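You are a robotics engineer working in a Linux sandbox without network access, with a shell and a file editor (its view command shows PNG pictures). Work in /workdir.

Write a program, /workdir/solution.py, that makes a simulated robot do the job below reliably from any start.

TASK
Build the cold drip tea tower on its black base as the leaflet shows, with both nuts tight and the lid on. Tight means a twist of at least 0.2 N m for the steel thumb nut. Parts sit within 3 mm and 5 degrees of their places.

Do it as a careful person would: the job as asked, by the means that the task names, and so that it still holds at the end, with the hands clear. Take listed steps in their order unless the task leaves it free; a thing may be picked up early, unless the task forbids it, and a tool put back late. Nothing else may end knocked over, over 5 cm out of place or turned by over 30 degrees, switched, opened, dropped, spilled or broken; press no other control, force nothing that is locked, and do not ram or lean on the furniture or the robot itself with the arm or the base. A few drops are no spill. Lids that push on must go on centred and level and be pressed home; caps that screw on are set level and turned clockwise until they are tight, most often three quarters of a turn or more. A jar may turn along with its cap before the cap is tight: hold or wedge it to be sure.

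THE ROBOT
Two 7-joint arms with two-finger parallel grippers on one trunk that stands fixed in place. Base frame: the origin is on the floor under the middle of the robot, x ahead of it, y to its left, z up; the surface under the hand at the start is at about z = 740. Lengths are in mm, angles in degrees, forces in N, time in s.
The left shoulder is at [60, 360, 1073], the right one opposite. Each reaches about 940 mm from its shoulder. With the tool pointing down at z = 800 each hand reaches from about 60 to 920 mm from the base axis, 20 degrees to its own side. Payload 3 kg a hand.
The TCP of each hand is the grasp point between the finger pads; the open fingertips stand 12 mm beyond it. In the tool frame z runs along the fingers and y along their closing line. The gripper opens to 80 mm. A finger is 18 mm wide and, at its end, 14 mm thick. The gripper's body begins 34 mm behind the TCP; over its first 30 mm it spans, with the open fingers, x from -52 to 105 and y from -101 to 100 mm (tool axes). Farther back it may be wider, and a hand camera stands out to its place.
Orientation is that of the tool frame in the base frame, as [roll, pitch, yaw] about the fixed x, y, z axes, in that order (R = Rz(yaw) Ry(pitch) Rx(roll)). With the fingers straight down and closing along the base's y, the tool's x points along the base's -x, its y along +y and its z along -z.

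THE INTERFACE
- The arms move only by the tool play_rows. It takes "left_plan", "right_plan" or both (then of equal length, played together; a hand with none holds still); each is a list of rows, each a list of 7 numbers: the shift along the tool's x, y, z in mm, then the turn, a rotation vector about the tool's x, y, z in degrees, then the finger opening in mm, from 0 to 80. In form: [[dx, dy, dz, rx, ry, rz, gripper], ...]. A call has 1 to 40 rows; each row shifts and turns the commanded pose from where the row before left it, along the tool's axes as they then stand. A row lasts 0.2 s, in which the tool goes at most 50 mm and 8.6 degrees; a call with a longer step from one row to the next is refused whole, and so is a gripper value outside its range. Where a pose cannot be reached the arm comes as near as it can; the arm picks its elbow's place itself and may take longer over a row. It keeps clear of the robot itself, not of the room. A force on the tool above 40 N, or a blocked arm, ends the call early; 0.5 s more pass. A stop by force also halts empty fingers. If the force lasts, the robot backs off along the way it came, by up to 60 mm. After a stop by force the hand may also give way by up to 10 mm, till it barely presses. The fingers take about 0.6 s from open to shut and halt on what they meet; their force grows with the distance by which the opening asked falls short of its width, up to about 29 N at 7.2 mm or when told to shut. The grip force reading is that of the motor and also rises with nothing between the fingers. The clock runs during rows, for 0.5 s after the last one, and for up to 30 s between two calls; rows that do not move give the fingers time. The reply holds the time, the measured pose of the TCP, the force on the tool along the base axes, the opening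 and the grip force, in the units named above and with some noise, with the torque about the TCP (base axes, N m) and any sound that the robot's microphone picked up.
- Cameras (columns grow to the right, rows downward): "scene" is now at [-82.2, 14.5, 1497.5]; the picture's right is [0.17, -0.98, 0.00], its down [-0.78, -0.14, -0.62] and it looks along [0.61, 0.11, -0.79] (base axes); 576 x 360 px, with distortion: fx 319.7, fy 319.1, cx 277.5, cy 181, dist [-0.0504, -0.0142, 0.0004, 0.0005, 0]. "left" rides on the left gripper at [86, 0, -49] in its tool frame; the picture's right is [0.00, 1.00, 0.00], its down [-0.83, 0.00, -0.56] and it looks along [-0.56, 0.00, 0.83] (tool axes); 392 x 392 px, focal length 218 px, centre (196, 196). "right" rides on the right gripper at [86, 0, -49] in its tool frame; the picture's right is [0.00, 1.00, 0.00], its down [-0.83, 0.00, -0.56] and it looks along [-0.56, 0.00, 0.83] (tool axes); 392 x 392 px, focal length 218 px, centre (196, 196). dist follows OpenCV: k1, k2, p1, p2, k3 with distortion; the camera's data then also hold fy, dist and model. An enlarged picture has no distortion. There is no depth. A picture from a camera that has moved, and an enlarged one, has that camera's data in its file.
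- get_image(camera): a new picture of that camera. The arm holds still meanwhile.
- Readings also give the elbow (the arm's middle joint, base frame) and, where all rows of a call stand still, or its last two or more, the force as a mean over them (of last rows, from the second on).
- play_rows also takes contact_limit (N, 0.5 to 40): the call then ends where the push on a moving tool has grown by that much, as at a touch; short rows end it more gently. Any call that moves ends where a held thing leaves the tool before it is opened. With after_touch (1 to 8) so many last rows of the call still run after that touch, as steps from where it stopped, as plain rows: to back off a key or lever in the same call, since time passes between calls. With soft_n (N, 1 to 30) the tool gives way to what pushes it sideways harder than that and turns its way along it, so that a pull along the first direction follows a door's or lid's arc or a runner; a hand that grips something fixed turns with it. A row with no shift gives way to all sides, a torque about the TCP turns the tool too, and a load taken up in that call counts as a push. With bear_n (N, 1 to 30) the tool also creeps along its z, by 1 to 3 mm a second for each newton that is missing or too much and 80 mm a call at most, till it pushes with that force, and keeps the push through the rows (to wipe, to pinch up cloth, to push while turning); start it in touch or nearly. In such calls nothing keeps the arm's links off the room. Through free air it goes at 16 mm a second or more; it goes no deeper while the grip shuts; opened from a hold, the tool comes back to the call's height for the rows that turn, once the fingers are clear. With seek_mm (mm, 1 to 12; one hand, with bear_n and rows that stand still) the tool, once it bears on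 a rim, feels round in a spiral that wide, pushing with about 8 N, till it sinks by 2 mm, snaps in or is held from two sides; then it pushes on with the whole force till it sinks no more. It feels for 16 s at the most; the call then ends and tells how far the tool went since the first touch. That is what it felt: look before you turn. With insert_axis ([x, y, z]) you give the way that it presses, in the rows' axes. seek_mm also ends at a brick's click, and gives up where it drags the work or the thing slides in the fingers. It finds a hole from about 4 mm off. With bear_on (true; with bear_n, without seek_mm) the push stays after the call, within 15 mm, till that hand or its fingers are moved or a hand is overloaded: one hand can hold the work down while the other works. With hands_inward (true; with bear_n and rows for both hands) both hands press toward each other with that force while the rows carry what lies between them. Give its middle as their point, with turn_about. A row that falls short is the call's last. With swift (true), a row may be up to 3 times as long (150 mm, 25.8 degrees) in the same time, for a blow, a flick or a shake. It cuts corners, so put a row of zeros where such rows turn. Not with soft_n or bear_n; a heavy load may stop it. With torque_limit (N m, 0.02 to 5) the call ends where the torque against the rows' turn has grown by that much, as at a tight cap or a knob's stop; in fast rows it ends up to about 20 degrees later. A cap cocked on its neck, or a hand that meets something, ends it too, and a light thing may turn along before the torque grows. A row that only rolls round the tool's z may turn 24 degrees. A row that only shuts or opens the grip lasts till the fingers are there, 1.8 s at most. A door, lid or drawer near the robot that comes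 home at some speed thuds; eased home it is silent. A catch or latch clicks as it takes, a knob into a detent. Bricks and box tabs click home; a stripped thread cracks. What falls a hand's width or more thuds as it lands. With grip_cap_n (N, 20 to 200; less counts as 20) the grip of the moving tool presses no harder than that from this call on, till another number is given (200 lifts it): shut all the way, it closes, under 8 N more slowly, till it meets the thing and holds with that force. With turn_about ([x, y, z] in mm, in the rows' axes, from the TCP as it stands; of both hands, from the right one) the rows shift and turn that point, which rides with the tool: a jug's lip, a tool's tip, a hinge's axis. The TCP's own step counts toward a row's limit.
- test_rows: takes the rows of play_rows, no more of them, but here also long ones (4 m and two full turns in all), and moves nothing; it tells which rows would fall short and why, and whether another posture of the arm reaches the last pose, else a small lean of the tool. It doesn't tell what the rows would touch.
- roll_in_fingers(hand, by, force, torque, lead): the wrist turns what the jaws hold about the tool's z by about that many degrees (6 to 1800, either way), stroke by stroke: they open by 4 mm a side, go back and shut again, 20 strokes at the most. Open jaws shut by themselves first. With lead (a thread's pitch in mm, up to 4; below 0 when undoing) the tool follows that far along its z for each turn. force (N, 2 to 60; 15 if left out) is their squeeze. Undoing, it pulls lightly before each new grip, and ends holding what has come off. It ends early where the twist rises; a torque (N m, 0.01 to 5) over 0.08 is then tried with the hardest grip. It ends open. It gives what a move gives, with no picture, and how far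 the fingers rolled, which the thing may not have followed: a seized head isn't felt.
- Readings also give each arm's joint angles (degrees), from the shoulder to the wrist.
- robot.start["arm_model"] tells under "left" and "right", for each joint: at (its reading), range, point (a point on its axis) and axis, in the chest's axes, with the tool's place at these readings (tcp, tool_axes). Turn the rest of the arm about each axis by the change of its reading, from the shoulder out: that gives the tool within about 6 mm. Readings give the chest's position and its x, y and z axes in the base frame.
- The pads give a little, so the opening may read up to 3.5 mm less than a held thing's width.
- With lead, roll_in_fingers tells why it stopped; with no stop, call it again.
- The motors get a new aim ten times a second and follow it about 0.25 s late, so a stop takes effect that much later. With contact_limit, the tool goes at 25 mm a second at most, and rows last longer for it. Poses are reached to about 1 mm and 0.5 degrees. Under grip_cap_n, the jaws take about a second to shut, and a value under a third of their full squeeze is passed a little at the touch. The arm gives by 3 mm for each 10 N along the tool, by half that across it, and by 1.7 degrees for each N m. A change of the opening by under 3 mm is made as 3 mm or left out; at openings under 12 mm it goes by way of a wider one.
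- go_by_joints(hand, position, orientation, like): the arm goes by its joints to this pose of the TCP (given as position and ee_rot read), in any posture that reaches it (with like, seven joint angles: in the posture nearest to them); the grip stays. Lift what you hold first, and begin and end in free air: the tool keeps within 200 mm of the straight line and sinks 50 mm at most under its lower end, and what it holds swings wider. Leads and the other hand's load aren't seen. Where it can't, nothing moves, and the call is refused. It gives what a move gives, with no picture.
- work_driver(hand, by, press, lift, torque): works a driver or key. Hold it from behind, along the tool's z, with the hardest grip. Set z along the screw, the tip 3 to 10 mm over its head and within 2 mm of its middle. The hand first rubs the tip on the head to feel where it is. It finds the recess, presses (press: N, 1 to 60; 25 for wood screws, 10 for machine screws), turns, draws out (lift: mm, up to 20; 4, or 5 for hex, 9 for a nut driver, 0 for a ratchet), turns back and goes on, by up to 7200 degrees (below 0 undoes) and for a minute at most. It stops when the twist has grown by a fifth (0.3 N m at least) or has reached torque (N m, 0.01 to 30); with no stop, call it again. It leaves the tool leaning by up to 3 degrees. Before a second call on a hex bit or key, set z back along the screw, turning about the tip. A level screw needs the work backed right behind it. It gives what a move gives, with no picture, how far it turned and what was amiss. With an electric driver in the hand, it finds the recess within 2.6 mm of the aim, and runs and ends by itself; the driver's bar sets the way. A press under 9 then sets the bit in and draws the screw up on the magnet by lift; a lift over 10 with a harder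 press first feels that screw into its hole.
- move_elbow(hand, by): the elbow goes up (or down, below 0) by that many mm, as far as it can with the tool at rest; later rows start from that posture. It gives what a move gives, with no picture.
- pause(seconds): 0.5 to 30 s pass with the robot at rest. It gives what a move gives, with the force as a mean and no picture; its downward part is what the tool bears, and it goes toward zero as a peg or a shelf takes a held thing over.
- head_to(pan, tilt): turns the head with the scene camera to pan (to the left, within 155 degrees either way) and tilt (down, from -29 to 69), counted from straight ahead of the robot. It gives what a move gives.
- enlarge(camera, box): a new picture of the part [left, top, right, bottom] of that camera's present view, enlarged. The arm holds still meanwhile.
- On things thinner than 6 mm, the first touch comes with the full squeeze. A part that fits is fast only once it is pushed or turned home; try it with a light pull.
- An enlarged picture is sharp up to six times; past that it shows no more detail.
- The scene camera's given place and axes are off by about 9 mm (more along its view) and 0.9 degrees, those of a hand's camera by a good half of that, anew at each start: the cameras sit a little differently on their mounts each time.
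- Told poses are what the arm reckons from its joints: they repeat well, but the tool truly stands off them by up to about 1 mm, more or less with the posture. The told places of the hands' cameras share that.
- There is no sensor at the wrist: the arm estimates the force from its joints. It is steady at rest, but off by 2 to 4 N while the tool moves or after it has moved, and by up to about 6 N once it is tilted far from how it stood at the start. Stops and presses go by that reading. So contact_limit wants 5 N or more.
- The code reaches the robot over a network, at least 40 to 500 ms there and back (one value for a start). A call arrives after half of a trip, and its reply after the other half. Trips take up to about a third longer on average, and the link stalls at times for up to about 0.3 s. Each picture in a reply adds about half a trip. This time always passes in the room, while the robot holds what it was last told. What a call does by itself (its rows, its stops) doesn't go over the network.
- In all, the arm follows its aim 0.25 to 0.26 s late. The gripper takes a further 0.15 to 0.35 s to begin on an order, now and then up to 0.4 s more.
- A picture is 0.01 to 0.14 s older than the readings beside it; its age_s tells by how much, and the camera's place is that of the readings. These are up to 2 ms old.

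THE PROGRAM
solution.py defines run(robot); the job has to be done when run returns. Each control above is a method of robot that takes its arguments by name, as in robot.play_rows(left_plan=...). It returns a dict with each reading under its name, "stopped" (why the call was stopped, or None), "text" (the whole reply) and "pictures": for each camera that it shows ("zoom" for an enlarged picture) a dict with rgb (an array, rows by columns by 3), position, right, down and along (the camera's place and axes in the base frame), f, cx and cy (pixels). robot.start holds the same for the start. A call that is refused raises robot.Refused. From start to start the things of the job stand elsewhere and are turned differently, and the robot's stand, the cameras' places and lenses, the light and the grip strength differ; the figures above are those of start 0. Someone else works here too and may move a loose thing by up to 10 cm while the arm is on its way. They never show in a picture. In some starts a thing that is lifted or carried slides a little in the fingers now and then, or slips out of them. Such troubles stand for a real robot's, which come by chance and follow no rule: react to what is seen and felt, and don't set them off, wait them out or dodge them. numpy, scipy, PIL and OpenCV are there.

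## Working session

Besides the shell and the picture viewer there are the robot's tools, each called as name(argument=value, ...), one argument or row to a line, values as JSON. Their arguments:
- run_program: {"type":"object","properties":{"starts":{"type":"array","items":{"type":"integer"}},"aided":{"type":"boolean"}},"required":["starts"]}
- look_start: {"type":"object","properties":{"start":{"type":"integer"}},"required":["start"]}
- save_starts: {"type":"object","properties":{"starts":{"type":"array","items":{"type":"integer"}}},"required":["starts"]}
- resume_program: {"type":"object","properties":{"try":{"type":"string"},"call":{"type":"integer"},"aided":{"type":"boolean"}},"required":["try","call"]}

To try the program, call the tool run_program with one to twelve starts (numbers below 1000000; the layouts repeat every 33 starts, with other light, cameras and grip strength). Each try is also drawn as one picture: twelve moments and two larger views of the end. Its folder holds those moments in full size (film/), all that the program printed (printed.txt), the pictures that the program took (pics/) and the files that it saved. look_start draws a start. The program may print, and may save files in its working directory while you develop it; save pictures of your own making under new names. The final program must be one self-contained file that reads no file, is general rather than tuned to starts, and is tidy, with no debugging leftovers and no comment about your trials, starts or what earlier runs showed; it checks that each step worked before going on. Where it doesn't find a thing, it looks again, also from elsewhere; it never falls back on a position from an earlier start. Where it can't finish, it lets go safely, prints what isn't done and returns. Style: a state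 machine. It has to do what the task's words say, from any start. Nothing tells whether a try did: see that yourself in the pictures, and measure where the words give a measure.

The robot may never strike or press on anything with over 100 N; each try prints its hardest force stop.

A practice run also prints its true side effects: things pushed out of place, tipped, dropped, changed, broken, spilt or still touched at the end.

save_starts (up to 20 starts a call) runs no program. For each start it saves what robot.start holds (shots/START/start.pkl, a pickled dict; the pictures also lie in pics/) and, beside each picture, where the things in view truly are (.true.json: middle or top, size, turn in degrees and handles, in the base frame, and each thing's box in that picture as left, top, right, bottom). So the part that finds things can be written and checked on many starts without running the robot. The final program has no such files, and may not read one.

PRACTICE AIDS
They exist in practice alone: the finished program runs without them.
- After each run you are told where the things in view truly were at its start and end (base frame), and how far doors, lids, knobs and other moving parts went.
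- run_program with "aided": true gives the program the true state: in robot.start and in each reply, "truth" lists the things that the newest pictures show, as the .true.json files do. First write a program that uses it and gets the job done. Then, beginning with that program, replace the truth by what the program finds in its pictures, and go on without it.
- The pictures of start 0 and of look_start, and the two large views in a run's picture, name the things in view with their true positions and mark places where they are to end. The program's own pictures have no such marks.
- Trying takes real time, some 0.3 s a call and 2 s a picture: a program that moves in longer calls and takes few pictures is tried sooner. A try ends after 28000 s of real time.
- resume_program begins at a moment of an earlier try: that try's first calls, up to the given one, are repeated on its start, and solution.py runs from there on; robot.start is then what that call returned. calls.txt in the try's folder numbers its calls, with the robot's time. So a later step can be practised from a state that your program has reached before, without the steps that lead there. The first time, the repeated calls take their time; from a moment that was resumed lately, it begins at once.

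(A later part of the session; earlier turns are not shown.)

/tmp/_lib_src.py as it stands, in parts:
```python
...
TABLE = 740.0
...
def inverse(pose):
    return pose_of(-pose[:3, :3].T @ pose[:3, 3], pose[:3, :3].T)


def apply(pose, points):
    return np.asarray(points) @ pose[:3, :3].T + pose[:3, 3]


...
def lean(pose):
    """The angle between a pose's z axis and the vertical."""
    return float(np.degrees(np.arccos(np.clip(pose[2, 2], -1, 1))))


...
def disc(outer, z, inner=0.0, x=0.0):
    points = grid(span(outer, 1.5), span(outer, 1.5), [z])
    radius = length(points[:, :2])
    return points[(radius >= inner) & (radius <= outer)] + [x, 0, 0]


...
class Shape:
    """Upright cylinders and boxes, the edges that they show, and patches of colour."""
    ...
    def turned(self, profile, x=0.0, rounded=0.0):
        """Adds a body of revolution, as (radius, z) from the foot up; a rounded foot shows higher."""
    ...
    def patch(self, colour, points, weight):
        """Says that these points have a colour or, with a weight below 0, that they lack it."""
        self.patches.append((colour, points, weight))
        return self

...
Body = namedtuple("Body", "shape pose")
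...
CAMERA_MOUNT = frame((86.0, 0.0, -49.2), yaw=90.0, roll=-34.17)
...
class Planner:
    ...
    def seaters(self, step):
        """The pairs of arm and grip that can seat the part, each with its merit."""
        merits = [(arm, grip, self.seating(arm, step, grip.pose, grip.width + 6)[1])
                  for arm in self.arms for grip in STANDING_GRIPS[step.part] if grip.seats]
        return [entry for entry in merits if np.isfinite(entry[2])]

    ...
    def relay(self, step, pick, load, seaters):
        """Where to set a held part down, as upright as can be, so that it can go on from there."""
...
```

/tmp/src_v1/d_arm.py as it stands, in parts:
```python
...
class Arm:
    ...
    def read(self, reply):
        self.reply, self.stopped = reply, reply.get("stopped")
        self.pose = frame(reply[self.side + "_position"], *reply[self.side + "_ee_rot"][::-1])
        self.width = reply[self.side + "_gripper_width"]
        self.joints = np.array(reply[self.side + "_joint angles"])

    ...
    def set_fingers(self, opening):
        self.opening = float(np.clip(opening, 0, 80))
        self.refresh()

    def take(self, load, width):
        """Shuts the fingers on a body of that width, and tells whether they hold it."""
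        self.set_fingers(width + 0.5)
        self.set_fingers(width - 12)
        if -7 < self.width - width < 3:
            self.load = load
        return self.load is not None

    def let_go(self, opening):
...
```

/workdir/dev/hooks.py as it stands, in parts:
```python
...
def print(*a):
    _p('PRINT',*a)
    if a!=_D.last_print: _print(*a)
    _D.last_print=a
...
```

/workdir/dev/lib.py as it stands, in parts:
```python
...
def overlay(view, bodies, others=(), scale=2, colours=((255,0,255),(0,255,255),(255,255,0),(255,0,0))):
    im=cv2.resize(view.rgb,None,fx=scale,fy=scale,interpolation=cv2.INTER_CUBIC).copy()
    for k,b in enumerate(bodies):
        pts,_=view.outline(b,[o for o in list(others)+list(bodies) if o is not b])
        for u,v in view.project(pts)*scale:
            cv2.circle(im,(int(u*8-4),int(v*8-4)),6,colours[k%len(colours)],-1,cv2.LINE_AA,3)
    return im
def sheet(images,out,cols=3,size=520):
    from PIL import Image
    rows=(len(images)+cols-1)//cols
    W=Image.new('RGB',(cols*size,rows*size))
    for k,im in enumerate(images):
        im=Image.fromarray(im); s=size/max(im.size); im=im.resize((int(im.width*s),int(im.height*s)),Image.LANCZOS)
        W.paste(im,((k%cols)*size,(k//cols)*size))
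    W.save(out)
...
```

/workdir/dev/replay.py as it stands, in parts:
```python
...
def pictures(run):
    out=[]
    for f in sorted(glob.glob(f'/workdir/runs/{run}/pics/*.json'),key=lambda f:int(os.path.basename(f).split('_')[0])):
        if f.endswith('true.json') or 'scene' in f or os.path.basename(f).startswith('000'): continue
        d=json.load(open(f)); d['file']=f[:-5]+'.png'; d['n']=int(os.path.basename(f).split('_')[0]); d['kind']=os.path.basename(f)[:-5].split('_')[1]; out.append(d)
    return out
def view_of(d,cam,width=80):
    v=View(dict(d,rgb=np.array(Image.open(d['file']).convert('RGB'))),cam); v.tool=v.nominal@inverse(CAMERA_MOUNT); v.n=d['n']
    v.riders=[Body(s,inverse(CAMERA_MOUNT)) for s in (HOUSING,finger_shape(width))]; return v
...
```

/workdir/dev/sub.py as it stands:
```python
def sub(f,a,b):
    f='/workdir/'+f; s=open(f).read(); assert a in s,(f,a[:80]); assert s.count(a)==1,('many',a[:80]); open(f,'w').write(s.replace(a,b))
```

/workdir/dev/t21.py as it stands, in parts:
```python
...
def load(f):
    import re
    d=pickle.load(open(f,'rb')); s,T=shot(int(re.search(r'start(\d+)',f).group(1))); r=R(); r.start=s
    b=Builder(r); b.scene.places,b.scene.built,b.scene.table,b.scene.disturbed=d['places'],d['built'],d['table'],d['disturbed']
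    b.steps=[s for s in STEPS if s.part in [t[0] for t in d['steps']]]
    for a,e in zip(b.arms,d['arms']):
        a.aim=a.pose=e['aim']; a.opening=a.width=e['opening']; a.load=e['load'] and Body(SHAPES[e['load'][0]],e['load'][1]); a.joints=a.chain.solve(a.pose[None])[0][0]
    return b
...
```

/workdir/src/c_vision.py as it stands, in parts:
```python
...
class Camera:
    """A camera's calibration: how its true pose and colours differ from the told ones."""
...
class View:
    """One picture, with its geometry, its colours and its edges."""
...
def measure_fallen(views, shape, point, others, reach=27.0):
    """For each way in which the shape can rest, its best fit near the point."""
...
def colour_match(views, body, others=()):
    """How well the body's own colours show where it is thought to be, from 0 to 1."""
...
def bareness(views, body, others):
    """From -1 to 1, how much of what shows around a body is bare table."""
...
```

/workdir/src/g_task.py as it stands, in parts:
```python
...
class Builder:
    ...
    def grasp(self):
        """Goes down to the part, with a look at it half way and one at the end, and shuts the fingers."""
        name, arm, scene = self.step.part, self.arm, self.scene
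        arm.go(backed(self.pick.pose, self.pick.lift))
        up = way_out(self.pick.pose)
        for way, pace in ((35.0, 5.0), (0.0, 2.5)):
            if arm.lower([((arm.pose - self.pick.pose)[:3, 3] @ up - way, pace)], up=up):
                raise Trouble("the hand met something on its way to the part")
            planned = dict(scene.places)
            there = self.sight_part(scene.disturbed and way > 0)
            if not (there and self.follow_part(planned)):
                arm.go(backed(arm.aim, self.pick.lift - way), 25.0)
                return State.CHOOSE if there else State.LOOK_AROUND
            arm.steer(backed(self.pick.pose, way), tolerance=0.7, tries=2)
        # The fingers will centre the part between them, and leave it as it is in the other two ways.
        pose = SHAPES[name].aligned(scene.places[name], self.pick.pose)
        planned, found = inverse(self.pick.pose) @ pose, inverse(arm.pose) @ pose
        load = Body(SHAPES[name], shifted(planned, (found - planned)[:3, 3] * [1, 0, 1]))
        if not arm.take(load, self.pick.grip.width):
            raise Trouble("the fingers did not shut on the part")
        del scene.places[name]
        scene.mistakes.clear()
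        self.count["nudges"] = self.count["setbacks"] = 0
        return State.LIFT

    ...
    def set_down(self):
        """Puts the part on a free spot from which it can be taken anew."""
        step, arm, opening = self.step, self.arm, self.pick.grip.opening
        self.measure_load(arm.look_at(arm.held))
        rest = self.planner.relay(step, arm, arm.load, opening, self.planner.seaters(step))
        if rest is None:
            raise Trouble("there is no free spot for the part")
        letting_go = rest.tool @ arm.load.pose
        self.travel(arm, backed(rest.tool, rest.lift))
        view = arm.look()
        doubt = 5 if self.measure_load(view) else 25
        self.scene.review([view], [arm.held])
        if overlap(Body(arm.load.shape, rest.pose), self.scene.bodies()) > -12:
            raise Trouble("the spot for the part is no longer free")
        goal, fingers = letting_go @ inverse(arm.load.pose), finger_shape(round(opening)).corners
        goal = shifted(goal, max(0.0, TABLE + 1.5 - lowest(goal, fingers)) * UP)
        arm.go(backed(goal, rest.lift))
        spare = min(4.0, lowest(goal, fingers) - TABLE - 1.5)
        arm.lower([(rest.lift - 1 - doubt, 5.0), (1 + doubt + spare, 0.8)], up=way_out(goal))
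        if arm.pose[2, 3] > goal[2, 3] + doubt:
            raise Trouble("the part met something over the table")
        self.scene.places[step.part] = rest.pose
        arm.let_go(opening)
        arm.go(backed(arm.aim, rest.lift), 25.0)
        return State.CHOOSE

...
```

```bash
cd /workdir && cat > /tmp/e1.py <<'EOF'
exec(open('/workdir/dev/sub.py').read())
sub('src/d_arm.py','''    def take(self, load, width):
        """Shuts the fingers on a body of that width, and tells whether they hold it."""
        self.set_fingers(width + 0.5)
        self.set_fingers(width - 12)
        if -7 < self.width - width < 3:
            self.load = load
        return self.load is not None
''','''    def take(self, load, grip):
        """Shuts the fingers on a body, and tells whether they hold it."""
        self.set_fingers(grip.width + 0.5)
        self.set_fingers(0 if grip.rough else grip.width - 12)
        if self.width > 3 if grip.rough else -7 < self.width - grip.width < 3:
            self.load = load
        return self.load is not None
''')
sub('src/g_task.py','arm.take(load, self.pick.grip.width)','arm.take(load, self.pick.grip)')
sub('src/g_task.py','self.planner.relay(step, arm, arm.load, opening, self.planner.seaters(step))','self.planner.relay(step, self.pick, arm.load, self.planner.seaters(step))')
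EOF
python3 /tmp/e1.py; cat src/c_vision.py
```

```text
# ---------------------------------------------------------------------------------------------
# Pictures
# ---------------------------------------------------------------------------------------------

# A colour is a stretch in (log red/green, log blue/green) counted from the table's own colour,
# with a tolerance, and a range of log brightness counted from the table's.
COLOURS = {
    "table": ((0.0, 0.0), (0.01, -0.01), 0.035, (-0.9, 0.4)),
    "amber": ((0.56, -0.45), (0.80, -1.30), 0.12, (-1.6, 0.4)),
    "green": ((-0.28, -0.33), (-0.45, -0.50), 0.12, (-1.4, 0.3)),
    "blue": ((-0.12, 0.25), (-0.34, 0.42), 0.09, (-1.2, 0.4)),
    "walnut": ((0.20, 0.01), (0.50, -0.28), 0.08, (-1.3, 0.1)),
    "pale": ((0.14, -0.17), (0.23, -0.38), 0.055, (-0.35, 0.8)),
    "brass": ((0.08, -0.15), (0.35, -1.10), 0.11, (-1.3, 1.0)),
    "steel": ((0.075, 0.04), (0.0, 0.18), 0.035, (-0.5, 1.2)),
    "paper": ((0.075, 0.03), (0.11, 0.02), 0.04, (-0.5, 0.8)),
    "black": ((0.05, 0.10), (0.12, 0.03), 0.06, (-2.5, -0.45)),
}
TABLE_TINT = (0.01, -0.19)

Marks = namedtuple("Marks", "points planes noise worth")


def sample(image, pixels):
    """The image at pixel coordinates (whose whole numbers are pixel corners); 0 outside it."""
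    flat = (pixels.reshape(-1, 2) - 0.5).astype(np.float32)
    padded = np.zeros((len(flat) // 256 + 1, 256, 2), np.float32)
    padded.reshape(-1, 2)[:len(flat)] = flat
    values = cv2.remap(image, padded, None, cv2.INTER_LINEAR, borderMode=cv2.BORDER_CONSTANT)
    return values.reshape(-1, *image.shape[2:])[:len(flat)].reshape(*pixels.shape[:-1], *image.shape[2:])


class Camera:
    """A camera's calibration: how its true pose and colours differ from the told ones."""

    def __init__(self):
        self.mount = np.eye(4)      # the true pose in the frame of the told one
        self.offsets = []           # of the told pose from the one that the tool's readings give
        self.tints = [TABLE_TINT]

    def nominal_pose(self, told):
        if not self.offsets:
            return told
        offset = np.median(self.offsets, axis=0)
        return pose_of(told[:3, 3] - offset[:3], rotation(-offset[3:]) @ told[:3, :3])


class View:
    """One picture, with its geometry, its colours and its edges."""

    def __init__(self, picture, camera):
        self.rgb, self.camera = picture["rgb"], camera
        axes = np.array([picture["right"], picture["down"], picture["along"]], float).T
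        self.told = pose_of(picture["position"], Rotation.from_matrix(axes).as_matrix())
        self.focal = np.array([picture["f"], picture.get("fy", picture["f"])])
        self.centre = np.array([picture["cx"], picture["cy"]])
        self.radial = picture.get("dist", (0, 0))[:2]
        self.size = np.array(self.rgb.shape[1::-1])
        self.riders = []            # bodies that ride with the camera, in its nominal frame
        self.cache = {}
        self.place()

    def place(self):
        self.nominal = self.camera.nominal_pose(self.told)
        self.pose = self.nominal @ self.camera.mount
        self.eye = self.pose[:3, 3]

    def blockers(self, bodies):
        return [Body(body.shape, self.nominal @ body.pose) for body in self.riders] + list(bodies)

    def project(self, points):
        local = (points - self.eye) @ self.pose[:3, :3]
        flat = local[..., :2] / np.maximum(local[..., 2:], 1.0)
        if any(self.radial):
            square = np.minimum((flat ** 2).sum(-1, keepdims=True), 2.0)
            flat = flat * (1 + self.radial[0] * square + self.radial[1] * square ** 2)
        return np.clip(self.centre + self.focal * flat, -2e4, 2e4)

    def contains(self, pixels, border=0.0):
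        return ((pixels > border) & (pixels < self.size - border)).all(-1)

    def grain(self, points):
        """The width of a pixel at these points."""
        return (points - self.eye) @ self.pose[:3, 2] / self.focal[0]

    def tones(self):
        """Tint and brightness of each pixel, counted from those of the table."""
        logs = np.log(cv2.GaussianBlur(self.rgb.astype(np.float32), (0, 0), 0.8) + 4)
        tones = np.dstack([logs[..., 0] - logs[..., 1], logs[..., 2] - logs[..., 1], logs.mean(2)])
        pixels = tones[::3, ::3].reshape(-1, 3)
        pixels = pixels[pixels[:, 2] > 4.2]
        known = self.camera.tints[1:]
        tint = np.median(known or self.camera.tints, axis=0)
        if len(known) < 3:
            near = pixels[length(pixels[:, :2] - tint) < 0.11]
            greenest = near[near[:, 0] <= np.percentile(near[:, 0], 30)] if len(near) > 50 else near
            tint = np.median(greenest[:, :2], axis=0) if len(greenest) else tint
        for _ in range(4):
            table = pixels[length(pixels[:, :2] - tint) < 0.03]
            if len(table) < 0.08 * self.size.prod() / 9:
                return tones - np.float32([*np.median(known or self.camera.tints, axis=0), 4.8])
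            tint = table[:, :2].mean(0)
        self.camera.tints.append(tint)
        return tones - np.float32([*tint, np.median(table[:, 2])])

    def colour(self, name):
        """For each pixel, from 0 to 1, how well it has that colour."""
        if name not in self.cache:
            light = self.tones[..., 2]
            if name == "hole":
                self.cache[name] = np.clip((cv2.dilate(light, np.ones((9, 9))) - light - 0.3) / 0.6, 0, 1)
            elif name == "edge":
                self.cache[name] = np.clip(length(np.dstack(self.slopes(0.9))) / 8 - 0.5, 0, 1)
            else:
                start, end, tolerance, (darkest, brightest) = COLOURS[name]
                tint, along = self.tones[..., :2] - start, np.subtract(end, start)
                share = np.clip(tint @ along / (along @ along), 0, 1)
                miss = length(tint - share[..., None] * along) / tolerance
                miss += np.maximum(0, np.maximum(darkest - light, light - brightest)) / 0.15
                self.cache[name] = np.exp(-miss ** 3 / 2).astype(np.float32)
        return self.cache[name]

    def slopes(self, blur):
        """The three channels' gradients along the picture's x and y."""
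        smooth = cv2.GaussianBlur(self.rgb.astype(np.float32), (0, 0), blur)
        return [cv2.Sobel(smooth, cv2.CV_32F, dx, 1 - dx, scale=blur / 8) for dx in (1, 0)]

    def directions(self, blur):
        """For each pixel, the edge's direction as a doubled angle, weighted from 0 to 1."""
        gx, gy = self.slopes(max(0.7, blur / 2))
        xx, yy, xy = (gx * gx).sum(2), (gy * gy).sum(2), (gx * gy).sum(2)
        doubled = np.dstack([xx - yy, 2 * xy]) / (xx + yy + 9.0)[..., None]
        return cv2.GaussianBlur(doubled, (0, 0), max(0.5, blur / 2))

    def outline(self, body, others):
        """The body's edge points that this picture should show, with their normals in it."""
        points, tangents = outline_of(body, self.eye, self.blockers(others))
        pixels = self.project(points)
        seen = self.contains(pixels, 3)
        along = unit(self.project(points[seen] + 0.01 * tangents[seen]) - pixels[seen])
        return points[seen], np.stack([-along[:, 1], along[:, 0]], 1)

    def share(self, body, others):
        """How much of the body's outline this picture should show, from 0 to 1."""
        if not self.contains(self.project(body.pose[:3, 3]), -100):
            return 0.0
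        return len(self.outline(body, others)[0]) / len(outline_of(body, self.eye, [])[0])

    def marks(self, body, others, reach):
        """The picture's edges within reach of the body's outline, and how many were looked for.

        Each mark is a point of the body and the plane through the eye, in the camera's axes,
        in which the picture shows it.  Marks are worth more where few edges run their way.
        """
        points, normals = self.outline(body, others)
        if len(points) < 5:
            return Marks(np.zeros((0, 3)), np.zeros((0, 3)), np.zeros(0), np.zeros(0)), 0
        if "slopes" not in self.cache:
            self.cache["slopes"] = self.slopes(0.9)
        grain, pixels = self.grain(points), self.project(points)
        width = np.maximum(reach / grain, 1.5)[:, None]
        steps = np.linspace(-1.3, 1.3, 2 * int(min(width.max() * 2, 40)) + 5)
        probes = pixels[:, None] + (width * steps)[..., None] * normals[:, None]
        gx, gy = (sample(image, probes) for image in self.cache["slopes"])
        nx, ny = normals[:, None, :1], normals[:, None, 1:]
        across, along = length(gx * nx + gy * ny), length(gy * nx - gx * ny)
        peak = (across[:, 1:-1] >= across[:, 2:]) & (across[:, 1:-1] > across[:, :-2])
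        peak &= (across > 1.5 * along + 1.2)[:, 1:-1]
        merit = peak * np.sqrt(across[:, 1:-1]) * np.exp(-0.5 * steps[1:-1] ** 2)
        rows, best = np.arange(len(points)), merit.argmax(1) + 1
        a, b, c = (across[rows, best + shift] for shift in (-1, 0, 1))
        fine = np.clip(0.5 * (a - c) / np.minimum(a - 2 * b + c, -1e-6), -1, 1)
        found = pixels + normals * width * (steps[best] + fine * (steps[1] - steps[0]))[:, None]
        rays = (found - self.centre) / self.focal
        planes = unit(np.column_stack([normals, -(normals * rays).sum(1)]))
        good = (merit.max(1) > 0) & self.contains(found, 2)
        noise = np.hypot(0.3 * grain, 0.08) * np.sqrt(1 + 16 / np.maximum(b, 1) ** 2)
        spread = normals.T @ normals / len(points) + 0.05 * np.eye(2)
        worth = (normals @ np.linalg.inv(spread) * normals).sum(1)
        own = apply(inverse(body.pose), points)
        return Marks(own[good], planes[good], noise[good], 0.55 * worth[good]), len(points)

    def free_mask(self, others):
        """1 where none of the other bodies covers the picture."""
        mask = np.ones(self.rgb.shape[:2], np.float32)
        for body in self.blockers(others):
            for hull in body.shape.hulls:
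                corners = apply(body.pose, hull)
                corners = corners[self.grain(corners) > 0.02]
                if len(corners) > 2:
                    cv2.fillConvexPoly(mask, cv2.convexHull(self.project(corners).astype(np.int32)), 0.0)
        return cv2.erode(mask, np.ones((7, 7)))


# ---------------------------------------------------------------------------------------------
# Measuring a thing by its outline
# ---------------------------------------------------------------------------------------------

Fit = namedtuple("Fit", "pose quality")
Sighting = namedtuple("Sighting", "view marks weight")


def misses(marks, view, pose):
    """How far each mark's point lies off its plane, and how that changes as the body moves."""
    planes = marks.planes @ view.pose[:3, :3].T
    miss = ((apply(pose, marks.points) - view.eye) * planes).sum(1)
    local = planes @ pose[:3, :3]
    return miss, np.hstack([local, np.radians(np.cross(marks.points, local))])


def trust(marks, miss, reach):
    """The marks' weights: stray ones count little, and neighbours share their errors."""
    scale = np.maximum(reach / 3, 1.5 * marks.noise)
    return 1 / (marks.noise ** 2 * (1 + (miss / scale) ** 2) ** 2 * 4)


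def refine(views, body, others, slack, reaches=(2.0, 1.2, 0.7), prior=None):
    """Fits a body's pose to the pictures.

    slack is a 6 x 6 matrix whose columns are the motions, in the body's own axes, by which it
    is likely to be off the prior pose.  The quality is the share of its outline that was seen.
    """
    prior = body.pose if prior is None else prior
    pose = body.pose
    for reach in reaches:
        found = [view.marks(Body(body.shape, pose), others, reach) for view in views]
        for _ in range(4):
            away = inverse(prior) @ pose
            state = np.linalg.pinv(slack) @ np.r_[away[:3, 3], rotation_vector(away[:3, :3])]
            normal, pull = np.eye(6), -state
            for view, (marks, _) in zip(views, found):
                miss, change = misses(marks, view, pose)
                change, weight = change @ slack, trust(marks, miss, reach)
                normal += change.T @ (change * weight[:, None])
                pull -= change.T @ (miss * weight)
            pose = pose @ motion(slack @ np.linalg.solve(normal, pull))
    hits = sum(marks.worth[abs(misses(marks, view, pose)[0]) < 0.25 + 2 * marks.noise].sum()
               for view, (marks, _) in zip(views, found))
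    return Fit(pose, hits / max(30, sum(count for _, count in found)))


def search(views, shape, poses, offsets, others, step):
    """The best match of the outline among all these poses moved by all these offsets."""
    fields = []
    for view in views:
        grain = view.grain(poses[0][:3, 3])
        fields.append(view.directions(min(12.0, 0.7 * step / max(grain, 0.01))))
    best = Fit(poses[0], -1.0)
    for pose in poses:
        total, count = np.zeros(len(offsets)), 0
        for view, field in zip(views, fields):
            points, normals = view.outline(Body(shape, pose), others)
            stride = len(points) // 160 + 1
            points, (nx, ny) = points[::stride], normals[::stride].T
            if len(points):
                seen = sample(field, view.project(points + offsets[:, None]))
                total += seen[..., 0] @ (nx * nx - ny * ny) + seen[..., 1] @ (2 * nx * ny)
                count += len(points)
        if total.max() / max(count, 20) > best.quality:
            best = Fit(shifted(pose, offsets[total.argmax()]), total.max() / max(count, 20))
    return best


def resting_slack(shape, pose, side=5.0, height=0.4, turn=3.0, tilt=0.03):
    """The slack of a thing that rests on something level."""
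    to_own = np.kron(np.eye(2), pose[:3, :3].T)
    turns = shape.symmetry is not None or posture(pose) == 1
    return to_own @ np.diag([side, side, height, tilt, tilt, turn if turns else 0.0])


def measure(views, body, others, reach=6.0, turn=6.0):
    """Looks for a resting body within reach of where it is thought to be, and measures it."""
    shape, pose = body
    if posture(pose) == 1 or shape.symmetry in (180, 360):
        yaws = span(turn, 1.5)
    else:
        yaws = span((shape.symmetry or 0) / 2, 5.0)
    step = max(1.0, reach / 9)
    offsets = grid(span(reach, step), span(reach, step), [0])
    rough = search(views, shape, [turned_by(pose, yaw) for yaw in yaws], offsets, others, step).pose
    return refine(views, Body(shape, rough), others, resting_slack(shape, rough),
                  (1.6 * step, 1.1 * step, 0.7))


def shown(views, body, others, share=0.6):
    """Whether one of the pictures should show that share of the body's outline."""
    return any(view.share(body, others) > share for view in views)


def clearest(views, body, others, count):
    """The pictures that show most of the body, and show it largest."""
    merits = [view.share(body, others) ** 2 / max(view.grain(body.pose[:3, 3]), 0.2) for view in views]
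    return [views[index] for index in np.argsort(merits)[::-1][:count] if merits[index] > 0]


def measure_fallen(views, shape, point, others, reach=27.0):
    """For each way in which the shape can rest, its best fit near the point."""
    views, fits = clearest(views, Body(shape, frame(point)), others, 4), []
    offsets = grid(span(reach, 3.0), span(reach, 3.0), [0])
    for angle in shape.leans if views else ():
        lies = 0 < angle < 180
        yaws = np.arange(0, 180, 7.5) if lies or shape.symmetry == 180 else [0.0]
        for flip in (0, 180) if lies else (0,):
            poses = [frame(point, flip + yaw) @ shape.resting(angle) for yaw in yaws]
            rough = search(views, shape, poses, offsets, others, 3.0).pose
            fits.append(measure(views, Body(shape, rough), others, 4.0))
    return [fit for fit in fits if shown(views, Body(shape, fit.pose), others)
            and overlap(Body(shape, fit.pose), others) < shape.radius / 3]


def measure_held(view, load):
    """Measures the pose, in the tool's frame, of a body in the fingers; it may have slid."""
    shape, held = load
    turn, offset = held[:3, :3].T, held[:3, 3]
    to_own = np.block([[turn, turn @ np.radians(np.cross(np.eye(3), offset)).T], [0 * turn, turn]])

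    def fitted(pose, slide):
        slack = to_own @ np.diag([slide, 0.5, slide, 0.4, slide, 0.6])
        return refine([view], Body(shape, pose), [], slack, (1.8, 1.1, 0.7))

    best = fitted(view.tool @ held, 0.6)
    for aside, swing, step in ((5, 12, 1.0), (16, 64, 1.5)):
        offsets = grid(span(aside, step), [0], np.arange(-aside, 14 + aside, step)) @ view.tool[:3, :3].T
        poses = [view.tool @ frame(pitch=pitch) @ held for pitch in span(swing, 3 * step)]
        fit = fitted(search([view], shape, poses, offsets, [], step).pose, 3.0)
        best = fit if fit.quality > best.quality + 0.06 else best
        if best.quality > 0.6:
            break
    return Fit(inverse(view.tool) @ best.pose, best.quality)


def colour_match(views, body, others=()):
    """How well the body's own colours show where it is thought to be, from 0 to 1."""
    total, weights = 0.0, 1e-6
    for view in views:
        mask = view.free_mask(others)
        for colour, points, weight in body.shape.patches:
            if colour != "hole" and (weight > 0) != (colour == "table"):
                pixels = view.project(apply(body.pose, points))
                free = sample(mask, pixels)
                total += weight * (sample(view.colour(colour), pixels) * free).mean()
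                weights += max(weight, 0) * free.mean()
    return total / weights


def bareness(views, body, others):
    """From -1 to 1, how much of what shows around a body is bare table."""
    shape, total, seen = body.shape, 0.0, 0.0
    ring = disc(shape.radius + 14, TABLE, shape.radius + 2) + apply(body.pose, shape.middle) * [1, 1, 0]
    for view in clearest(views, body, others, 4):
        pixels = view.project(ring)
        free = sample(view.free_mask([body, *others]), pixels)
        total += ((2 * sample(view.colour("table"), pixels) - 1) * free).mean()
        seen += free.mean()
    return total / max(seen, 0.3)


def sight_base(view, guess, reach):
    """Fits the bare base to one picture of a camera whose mount is not yet known."""
    poses = [guess @ frame(yaw=yaw) for yaw in span(6, 2.0)]
    offsets = grid(span(reach, 2.5), span(reach, 2.5), span(10, 5.0))
    pose = search([view], ROUGH_BASE, poses, offsets, [], 2.5).pose
    slack = np.diag([8.0, 8.0, 8.0, 1.0, 1.0, 3.0])
    pose = refine([view], Body(ROUGH_BASE, pose), [], slack, (6.0, 4.0, 2.5)).pose
    fit = refine([view], Body(SHAPES["base"], pose), [], slack, (2.0, 1.2, 0.8))
    marks = view.marks(Body(SHAPES["base"], fit.pose), [], 0.8)[0]
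    return fit, Sighting(view, marks, trust(marks, misses(marks, view, fit.pose)[0], 0.8))


def calibrate(camera, sightings, base):
    """Finds the camera's mount from its sightings of the base.

    Returns the base's pose, and the median miss in the sighting that agrees least.
    """
    spread = np.array([8.0, 8.0, 8.0, 0.8, 0.8, 0.8, 50.0, 50.0, 10.0])
    for _ in range(6):
        state = np.r_[camera.mount[:3, 3], rotation_vector(camera.mount[:3, :3]), 0, 0, 0]
        normal, pull, worst = np.diag(spread ** -2), -state / spread ** 2, 0.0
        for view, marks, weight in sightings:
            view.place()
            miss, change = misses(marks, view, base)
            local = apply(inverse(view.pose) @ base, marks.points)
            own = -np.hstack([marks.planes, np.radians(np.cross(local, marks.planes))])
            # The arm's own error differs a little from view to view; it is solved for and dropped.
            columns = np.hstack([own, change[:, [0, 1, 5]], own * [0.25, 0.25, 0.25, 0.04, 0.04, 0.04]])
            block, side = columns.T @ (columns * weight[:, None]), -columns.T @ (miss * weight)
            gain = block[:9, 9:] @ np.linalg.inv(block[9:, 9:] + np.eye(6))
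            normal += block[:9, :9] - gain @ block[9:, :9]
            pull += side[:9] - gain @ side[9:]
            worst = max(worst, float(np.median(abs(miss))))
        step = np.linalg.solve(normal, pull)
        camera.mount = camera.mount @ motion(step[:6])
        base = base @ frame((step[6], step[7], 0), step[8])
    return base, worst


# ---------------------------------------------------------------------------------------------
# Finding things by their colours
# ---------------------------------------------------------------------------------------------

class Chart:
    """The colours that some pictures show at each height over a stretch of the table."""

    def __init__(self, views, others, low=(170, -560), high=(1080, 640), cell=2.0):
        self.views, self.cell, self.low = views, cell, np.array(low, float)
        xs, ys = np.arange(low[0], high[0], cell), np.arange(low[1], high[1], cell)
        self.cells = grid(xs, ys).reshape(len(xs), len(ys), 2)
        self.masks = [view.free_mask(others) for view in views]
        self.layers = {}

    def layer(self, colour, height):
        if (colour, height) not in self.layers:
            points = np.dstack([self.cells, np.full(self.cells.shape[:2], TABLE + height)])
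            total = 0.0
            for view, mask in zip(self.views, self.masks):
                total += sample(np.dstack([view.colour(colour) * mask, mask]), view.project(points))
            self.layers[colour, height] = total[..., 0] / np.maximum(total[..., 1], 0.5)
        return self.layers[colour, height]

    def scores(self, patches):
        score = 0.0
        for colour, points, weight in patches:
            half = int(abs(points[:, :2]).max() / self.cell) + 1
            kernel = np.zeros((2 * half + 1, 2 * half + 1), np.float32)
            np.add.at(kernel, tuple(np.rint(points[:, :2] / self.cell).astype(int).T + half), 1 / len(points))
            layer = self.layer(colour, int(round(points[:, 2].mean() / 2)) * 2)
            score += weight * cv2.filter2D(layer, -1, kernel, borderType=cv2.BORDER_CONSTANT)
        return score / sum(weight for _, _, weight in patches if weight > 0)

    def peaks(self, score, count, allowed, least):
        """The indices of the best few cells that lie apart from each other."""
        score = np.where(allowed(self.cells), score, -1) if allowed else score.copy()
        for _ in range(count):
            index = np.unravel_index(score.argmax(), score.shape)
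            if score[index] > least:
                yield index
            score[length(self.cells - self.cells[index]) < 30] = -1

    def candidates(self, shape, count, allowed=None):
        """The places where the colours of the standing shape match best, as fits."""
        yaws = np.arange(0, shape.symmetry, 6.0) if (shape.symmetry or 0) > 30 else [0.0]
        scores = np.dstack([self.scores([(colour, apply(frame(yaw=yaw), points), weight)
                                         for colour, points, weight in shape.patches]) for yaw in yaws])
        return [Fit(frame([*self.cells[index], TABLE], yaws[scores[index].argmax()]), scores[index].max())
                for index in self.peaks(scores.max(2), count, allowed, 0.15)]

    def blobs(self, shape, count, allowed=None):
        """The points of the table where the shape's colour shows, with bare table around it."""
        height = min(shape.middle[2], abs(shape.corners[:, 0]).max()) * 0.7
        inside = self.scores([(shape.colour, disc(0.7 * shape.radius, height), 1.0)])
        around = self.scores([("table", disc(shape.radius + 25, height, shape.radius + 10), 1.0)])
        return [np.array([*self.cells[index], TABLE])
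                for index in self.peaks(inside * (0.1 + around), count, allowed, 0.03)]
```

```bash
cd /workdir && cat dev/replay.py dev/t36.py dev/t37.py dev/t35.py dev/fallen_set.py; ls runs | tail -30; cat runs/022_start75/printed.txt runs/022_start77/printed.txt
```

```text
"offline views of a run without hooks"
exec(open('/workdir/dev/lib.py').read())
from PIL import Image
def pictures(run):
    out=[]
    for f in sorted(glob.glob(f'/workdir/runs/{run}/pics/*.json'),key=lambda f:int(os.path.basename(f).split('_')[0])):
        if f.endswith('true.json') or 'scene' in f or os.path.basename(f).startswith('000'): continue
        d=json.load(open(f)); d['file']=f[:-5]+'.png'; d['n']=int(os.path.basename(f).split('_')[0]); d['kind']=os.path.basename(f)[:-5].split('_')[1]; out.append(d)
    return out
def view_of(d,cam,width=80):
    v=View(dict(d,rgb=np.array(Image.open(d['file']).convert('RGB'))),cam); v.tool=v.nominal@inverse(CAMERA_MOUNT); v.n=d['n']
    v.riders=[Body(s,inverse(CAMERA_MOUNT)) for s in (HOUSING,finger_shape(width))]; return v
def cameras(run,base):
    P=pictures(run); cams={}; i=0
    for side in('left','right'):
        while P[i]['kind']!=side: i+=1
        i+=1; cam=cams[side]=Camera(); S=[]; b=base
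        while len(S)<6 and P[i]['kind']!='right'*(side=='left') and not (P[i]['f']>420 and abs(P[i]['f']-427.9)<1):
            fit,s=sight_base(view_of(P[i],cam),b,25.0); i+=1
            if fit.quality>0.6: S.append(s); b,miss=calibrate(cam,S,b)
        print(side,len(S),f'{miss:.2f}',b[:3,3],cam.mount[:3,3])
    return P,cams
def surveys(P,cams):
    "groups of 4 quarter pictures"
    G=[]; i=0
    while i<len(P)-3:
        q=P[i:i+4]
        if all(abs(p['f']-q[0]['f'])<.1 and length(np.subtract(p['position'],q[0]['position']))<1 for p in q):
            tool=View(dict(q[0],rgb=np.zeros((4,4,3))),Camera()).told@inverse(CAMERA_MOUNT)
            G.append((('left' if tool[1,3]>0 else 'right'),tool[:3,3],q)); i+=4
        else: i+=1
    return G
exec(open('/workdir/dev/fallen_set.py').read())
tag,name,V,P,built,xy=list(dumps())[-1]
sc=Scene(); sc.places,sc.built=P,built; sc.find_table(V); shape,others=sc.target(name); chart=Chart(V,others,*WORK_AREA)
print([p[:2] for p in chart.blobs(shape,10)])
pt=np.r_[xy,TABLE]; vs=clearest(V,Body(shape,frame(pt)),others,4); print([v.n for v in vs])
_ov,_sh=overlap,shown
overlap=lambda *a:0; shown=lambda *a:True
for f in measure_fallen(V,shape,pt,others):
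    b=Body(shape,f.pose); print(apply(f.pose,shape.middle),lean(f.pose),bearing(f.pose[:3,2]),f.quality,colour_match(V,b,others),bareness(V,b,others),_ov(b,others),max(v.share(b,others) for v in V))
    if f.quality>0.4: best=f
sc.places[name]=best.pose; pickle.dump((sc.places,sc.built,sc.table),open(f'/tmp/case79.pkl','wb'))
class R: pass
r=R(); r.start=shot(79)[0]; arms=[Arm(r,'left'),Arm(r,'right')]; pl=Planner(sc,arms); pose=best.pose
try:
    pick,_=pl.choose(STEPS[3]); print(f'ok w{pick.grip.width:.0f} short {pick.grip.short} tilt {180-lean(pick.pose):.0f} skew {np.degrees(np.arcsin(abs(pick.pose[:3,1]@pose[:3,2]))):.0f} merit {pick.merit:.0f}')
except Trouble as e: print(e)
exec(open('/workdir/dev/replay.py').read())
run=sys.argv[1]; P=pictures(run); ims=[]
for d in P:
    if int(sys.argv[2])<=d['n']<=int(sys.argv[3]):
        im=np.array(Image.open(d['file']).convert('RGB')); cv2.putText(im,f"{d['n']} z{d['position'][2]:.0f}",(5,20),0,.6,(255,255,0),2); ims.append(im)
sheet(ims[:24],'/workdir/v/a.png',min(6,len(ims)),320)
exec(open('/workdir/dev/fallen_set.py').read())
def surround(views,body,others):
    shape=body.shape; pts=disc(shape.radius+14,0,shape.radius+2)+np.r_[apply(body.pose,shape.middle)[:2],TABLE]; t=w=0
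    for v in views:
        px=v.project(pts); free=sample(v.free_mask([body,*others]),px); t+=(sample(v.colour('table'),px)*free).sum(); w+=free.sum()
    return t/max(w,1)
for i,(tag,name,V,P,built,xy) in enumerate(dumps()):
    if i%2!=int(sys.argv[1]): continue
    sc=Scene(); sc.places,sc.built=P,built; sc.find_table(V); shape,others=sc.target(name); chart=Chart(V,others,*WORK_AREA); rows=[]
    for k,pt in enumerate(chart.blobs(shape,10)):
        if not sc.on_table(pt,-10): continue
        for f in measure_fallen(V,shape,pt,others):
            if f.quality<0.28: continue
            b=Body(shape,f.pose); vs=clearest(V,b,others,4); mid=apply(f.pose,shape.middle)[:2]
            q2=[refine([v],b,others,resting_slack(shape,f.pose,1.0,0.4,0.5),(1.5,1.0,0.7)).quality for v in vs]
            rows.append((f.quality,f"   {'T' if xy is not None and length(mid-xy)<14 else '?' if xy is None else 'f'} blob{k} {mid.round()} L{lean(f.pose):.0f} q {f.quality:.2f} q2 {np.mean(q2):.2f} max {max(q2):.2f} col {colour_match(V,b,others):.2f} sur {surround(vs,b,others):.2f}"))
    print(tag,name,len(V)); rows.sort(reverse=True); seen=set()
    for q,r in rows:
        key=r.split()[1]
        if key not in seen and len(seen)<4: print(r,flush=True); seen.add(key)
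"cases: (tag, name, views, places, built, true middle xy or None)"
exec(open('/workdir/dev/replay.py').read())
def dumps():
    for run,f,name,xy in (('014_start33','d055','sieve',(274,133)),('014_start33','d061','sieve',(274,133)),('014_start34','d135','second nut',(821,-119)),('014_start34','d141','second nut',(821,-119)),
        ('016_start37','d136','first nut',(502,33)),('016_start40','d111','second nut',(577,242)),('016_start40','d118','second nut',(577,242)),
        ('020_start51','d045','sieve',None),('020_start51','d058','sieve',None),('020_start51','d064','sieve',(598,-103)),('020_start51','d069','sieve',(598,-103)),('020_start51','d075','sieve',(598,-103)),
        ('021_start70','d059','sieve',None),('021_start70','d071','sieve',None)):
        d=load(f'/workdir/runs/{run}/{f}_survey.pkl'); P=dict(d['places'])
        if xy is None: xy=apply(P[name],SHAPES[name].middle)[:2] if name in P else (598,-103)
        P.pop(name,None); yield f'{run[4:]}/{f}',name,d['views'],P,d['built'],np.array(xy,float)
    for run,k,name,lo,hi,xy in (('022_start77',3,'sieve',260,295,(358,44)),('022_start77',3,'sieve',260,365,(358,44)),('022_start77',3,'sieve',372,475,(358,44)),('022_start77',3,'sieve',550,585,None),
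        ('022_start77',3,'sieve',602,705,None),('022_start77',3,'sieve',815,840,None),('022_start77',6,'second nut',1002,1035,None),('022_start77',6,'second nut',1094,1130,None),('022_start79',3,'sieve',394,495,(441,225))):
        n=int(run[-2:]); P=pictures(run); cams={k:Camera() for k in('left','right')}
        for s,m in pickle.load(open(f'/tmp/cams{n}.pkl','rb')).items(): cams[s].mount=m
        V=[view_of(d,cams[g[0]],60) for g in surveys(P,cams) if lo<=g[2][0]['n']<=hi for d in g[2]]
        sc=Scene(); sc.places=dict(shot(n)[1])
        if k==6: sc.places['first nut'],sc.places['second nut']=sc.places['second nut'],sc.places['first nut']
        for st in STEPS[:k]: sc.places[st.part]=sc.seat(st); sc.built.append(st.part)
        del sc.places[name]; yield f'{run[4:]}/{lo}-{hi}',name,V,sc.places,sc.built,xy and np.array(xy,float)
020_start53
020_start54
020_start55
020_start56
020_start57
020_start58
021_start59
021_start60
021_start61
021_start62
021_start63
021_start64
021_start65
021_start66
021_start67
021_start68
021_start69
021_start70
022_start71
022_start72
022_start73
022_start74
022_start75
022_start76
022_start77
022_start78
022_start79
022_start80
022_start81
022_start82
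insert, first nut: the part does not go in
The tower is built.
lift, sieve: the part has left the fingers
survey, sieve: the sieve is not seen
survey, sieve: the sieve is not seen
set_down, sieve: the part has left the fingers
look_around, sieve: the part is not where it was
survey, sieve: the sieve is not seen
set_down, sieve: the part has left the fingers
carry, second nut: the part has left the fingers
set_down, second nut: the part has left the fingers
The tower is built.
```

```bash
cd /workdir && cat dev/lib.py | head -60; cat > dev/t38.py <<'EOF'
exec(open('/workdir/dev/replay.py').read())
run='022_start77'; P=pictures(run)
for d in P:
    if 476<=d['n']<=860:
        tool=View(dict(d,rgb=np.zeros((4,4,3))),Camera()).told@inverse(CAMERA_MOUNT)
        if abs(d['f']-389)>5 and abs(d['f']-427.9)>2: print(d['n'],d['kind'],round(d['f']),tool[:3,3].round(),round(180-lean(tool)))
EOF
export OMP_NUM_THREADS=1; python3 dev/t38.py
```

```text
import pickle,json,time,sys,glob,os
_src=''.join(open(f).read()+'\n' for f in sorted(glob.glob('/workdir/src/*.py')))
open('/tmp/_lib_src.py','w').write(_src)
exec(compile(_src,'/tmp/_lib_src.py','exec'))
np.set_printoptions(precision=2,suppress=True,linewidth=200)
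NAMES={'tea tower base':'base','amber tea flask':'flask','green leaf glass':'green glass','blue water glass':'blue glass','dark lower shelf':'dark shelf','pale upper shelf':'pale shelf','leaf sieve':'sieve','wooden tower lid':'lid','steel thumb nut':'first nut','tea tower leaflet':'leaflet'}
def truth_of(things):
    T={}
    for t in things:
        n=NAMES.get(t['name'])
        if n is None: continue
        if n in T: n='second nut'
        T[n]=frame([*t['centre'][:2],t['centre'][2]-t['size'][2]/2],t['yaw'])
    return T
def shot(i):
    s=pickle.load(open(f'/workdir/shots/{i%33}/start.pkl','rb'))
    return s,truth_of(json.load(open(f'/workdir/shots/{i%33}/pics/000_scene.true.json'))['things'])
def overlay(view, bodies, others=(), scale=2, colours=((255,0,255),(0,255,255),(255,255,0),(255,0,0))):
    im=cv2.resize(view.rgb,None,fx=scale,fy=scale,interpolation=cv2.INTER_CUBIC).copy()
    for k,b in enumerate(bodies):
        pts,_=view.outline(b,[o for o in list(others)+list(bodies) if o is not b])
        for u,v in view.project(pts)*scale:
            cv2.circle(im,(int(u*8-4),int(v*8-4)),6,colours[k%len(colours)],-1,cv2.LINE_AA,3)
    return im
def sheet(images,out,cols=3,size=520):
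    from PIL import Image
    rows=(len(images)+cols-1)//cols
    W=Image.new('RGB',(cols*size,rows*size))
    for k,im in enumerate(images):
        im=Image.fromarray(im); s=size/max(im.size); im=im.resize((int(im.width*s),int(im.height*s)),Image.LANCZOS)
        W.paste(im,((k%cols)*size,(k//cols)*size))
    W.save(out)
def topview(places,extra=(),title=''):
    im=np.full((700,700,3),255,np.uint8)
    def px(p): return np.stack([350-(p[...,1]-50)*0.7,700-(p[...,0]-100)*0.7],-1)
    for n,p in places.items():
        for h in SHAPES[n].hulls:
            cv2.polylines(im,[cv2.convexHull(px(apply(p,h)).astype(np.int32))],True,(0,0,0),1)
        cv2.putText(im,n,tuple(px(p[:3,3]).astype(int).tolist()),0,0.45,(200,0,0),1)
    for b in extra:
        for h in b.shape.hulls:
            cv2.polylines(im,[cv2.convexHull(px(apply(b.pose,h)).astype(np.int32))],True,(0,0,255),1)
    for y in (360,-360): cv2.circle(im,tuple(px(np.array([60,y])).astype(int).tolist()),int(800*0.7),(0,160,0),1)
    cv2.putText(im,title,(5,20),0,0.7,(0,0,0),2)
    return im
def unpack(d):
    cam=Camera(); cam.mount=d['mount']; cam.tints=list(d['tints'])
    t=d['told']; v=View(dict(rgb=d['rgb'],right=t[:3,0],down=t[:3,1],along=t[:3,2],position=t[:3,3],f=d['focal'][0],cx=d['centre'][0],cy=d['centre'][1]),cam)
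    v.nominal=d['nominal']; v.pose=v.nominal@cam.mount; v.eye=v.pose[:3,3]; v.tool=d['tool']
    v.riders=[Body(s,inverse(CAMERA_MOUNT)) for s in (HOUSING,finger_shape(round(d['width'])))]
    return v
def load(f):
    d=pickle.load(open(f,'rb')); d['views']=[unpack(v) for v in d['views']]; return d
527 zoom 1297 [ 330.   58. 1012.] 38
528 right 218 [ 330.   57. 1012.] 38
532 zoom 707 [328.  59. 792.] 38
535 zoom 535 [330.  57. 757.] 38
540 zoom 535 [ 330.   58. 1011.] 38
594 zoom 1031 [ 739. -259.  859.] 38
595 right 218 [ 739. -259.  858.] 38
756 zoom 873 [ 739. -258.  854.] 0
757 right 218 [ 739. -258.  854.] 0
761 zoom 653 [ 739. -258.  789.] 0
763 zoom 437 [ 740. -258.  754.] 0
768 zoom 437 [ 740. -258.  855.] 0
770 right 218 [ 510. -106.  855.] 0
786 zoom 1297 [ 508. -105. 1010.] 38
787 left 218 [ 508. -105. 1011.] 38
791 zoom 764 [ 514. -107.  792.] 38
795 zoom 594 [ 512. -106.  758.] 38
799 zoom 590 [ 512. -110. 1012.] 38
803 left 218 [ 488.  -69. 1048.] 48
853 zoom 1297 [ 478.  -24. 1050.] 0
854 left 218 [ 478.  -24. 1051.] 0
858 zoom 882 [478. -24. 834.] 0
```

```bash
cd /workdir && cat > dev/t38.py <<'EOF'
exec(open('/workdir/dev/replay.py').read())
run='022_start77'; P={d['n']:d for d in pictures(run)}
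cams={k:Camera() for k in('left','right')}
for s,m in pickle.load(open(f'/tmp/cams77.pkl','rb')).items(): cams[s].mount=m
def model(r0,ch):
    shape = Shape(spacing=1.5, colour="edge", leans=(0, 106), steady=20)
    prof=[(r0,0),(22,ch),(22,4)] if ch else [(21.9,0),(22,4)]
    shape.turned([*prof, (3, 4), (3, 39.4), (7, 39.4), (7, 55.5), (5, 57.6)])
    return (shape.patch("steel", disc(21, 4), 0.8).patch("steel", disc(5, 58), 0.2).patch("table", disc(36, 4, 27), 0.5))
ims=[]
for n,side,xy in ((527,'right',(358,44)),(532,'right',(358,44)),(594,'right',(724,-246)),(756,'right',(730,-250)),(761,'right',(730,-250)),(786,'left',(510,-106)),(791,'left',(510,-106)),(853,'left',(478,-24))):
    v=view_of(P[n],cams[side],40); row=[]
    for r0,ch in ((0,0),(20.5,1.5),(20,0.01)):
        sh=model(r0,ch) if ch!=0.01 else model(20.6,4)
        fits=measure_fallen([v],sh,np.r_[xy,TABLE],[],30.0)
        if not fits: row.append('none'); continue
        f=max(fits,key=lambda f:f.quality); b=Body(sh,f.pose)
        row.append(f'{apply(f.pose,sh.middle)[:2].round()} L{lean(f.pose):.0f} q{f.quality:.2f} c{colour_match([v],b,[]):.2f} b{bareness([v],b,[]):.2f}')
        if not ch: ims.append(overlay(v,[b]))
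    print(n,*row,sep=' | ')
sheet(ims,'/workdir/v/a.png',4,480)
EOF
export OMP_NUM_THREADS=1; python3 dev/t38.py
```

```text
527 | [346.  47.] L106 q0.62 c0.23 b0.97 | [347.  46.] L106 q0.62 c0.23 b0.97 | [346.  47.] L106 q0.48 c0.24 b0.96
532 | [346.  47.] L106 q0.70 c0.30 b0.91 | [347.  47.] L106 q0.72 c0.25 b0.89 | [346.  47.] L106 q0.61 c0.30 b0.91
594 | [ 725. -245.] L106 q0.45 c0.29 b0.56 | [ 723. -246.] L106 q0.64 c0.30 b0.59 | [ 725. -245.] L106 q0.42 c0.32 b0.60
756 | [ 724. -246.] L106 q0.78 c0.16 b0.34 | [ 723. -246.] L106 q0.79 c0.15 b0.44 | [ 723. -246.] L106 q0.71 c0.16 b0.44
761 | [ 724. -246.] L106 q0.85 c0.11 b-0.07 | [ 723. -246.] L106 q0.83 c0.11 b-0.02 | [ 723. -246.] L106 q0.83 c0.11 b-0.02
786 | [ 493. -112.] L106 q0.40 c0.20 b0.98 | [ 494. -119.] L106 q0.33 c0.08 b0.97 | [ 493. -108.] L106 q0.60 c0.25 b0.98
791 | [ 493. -108.] L106 q0.75 c0.31 b0.96 | [ 492. -108.] L106 q0.78 c0.28 b0.95 | [ 493. -108.] L106 q0.63 c0.32 b0.96
853 | [478. -25.] L0 q0.86 c0.91 b0.98 | [478. -25.] L0 q0.89 c0.91 b0.98 | [478. -25.] L0 q0.90 c0.91 b0.98
```

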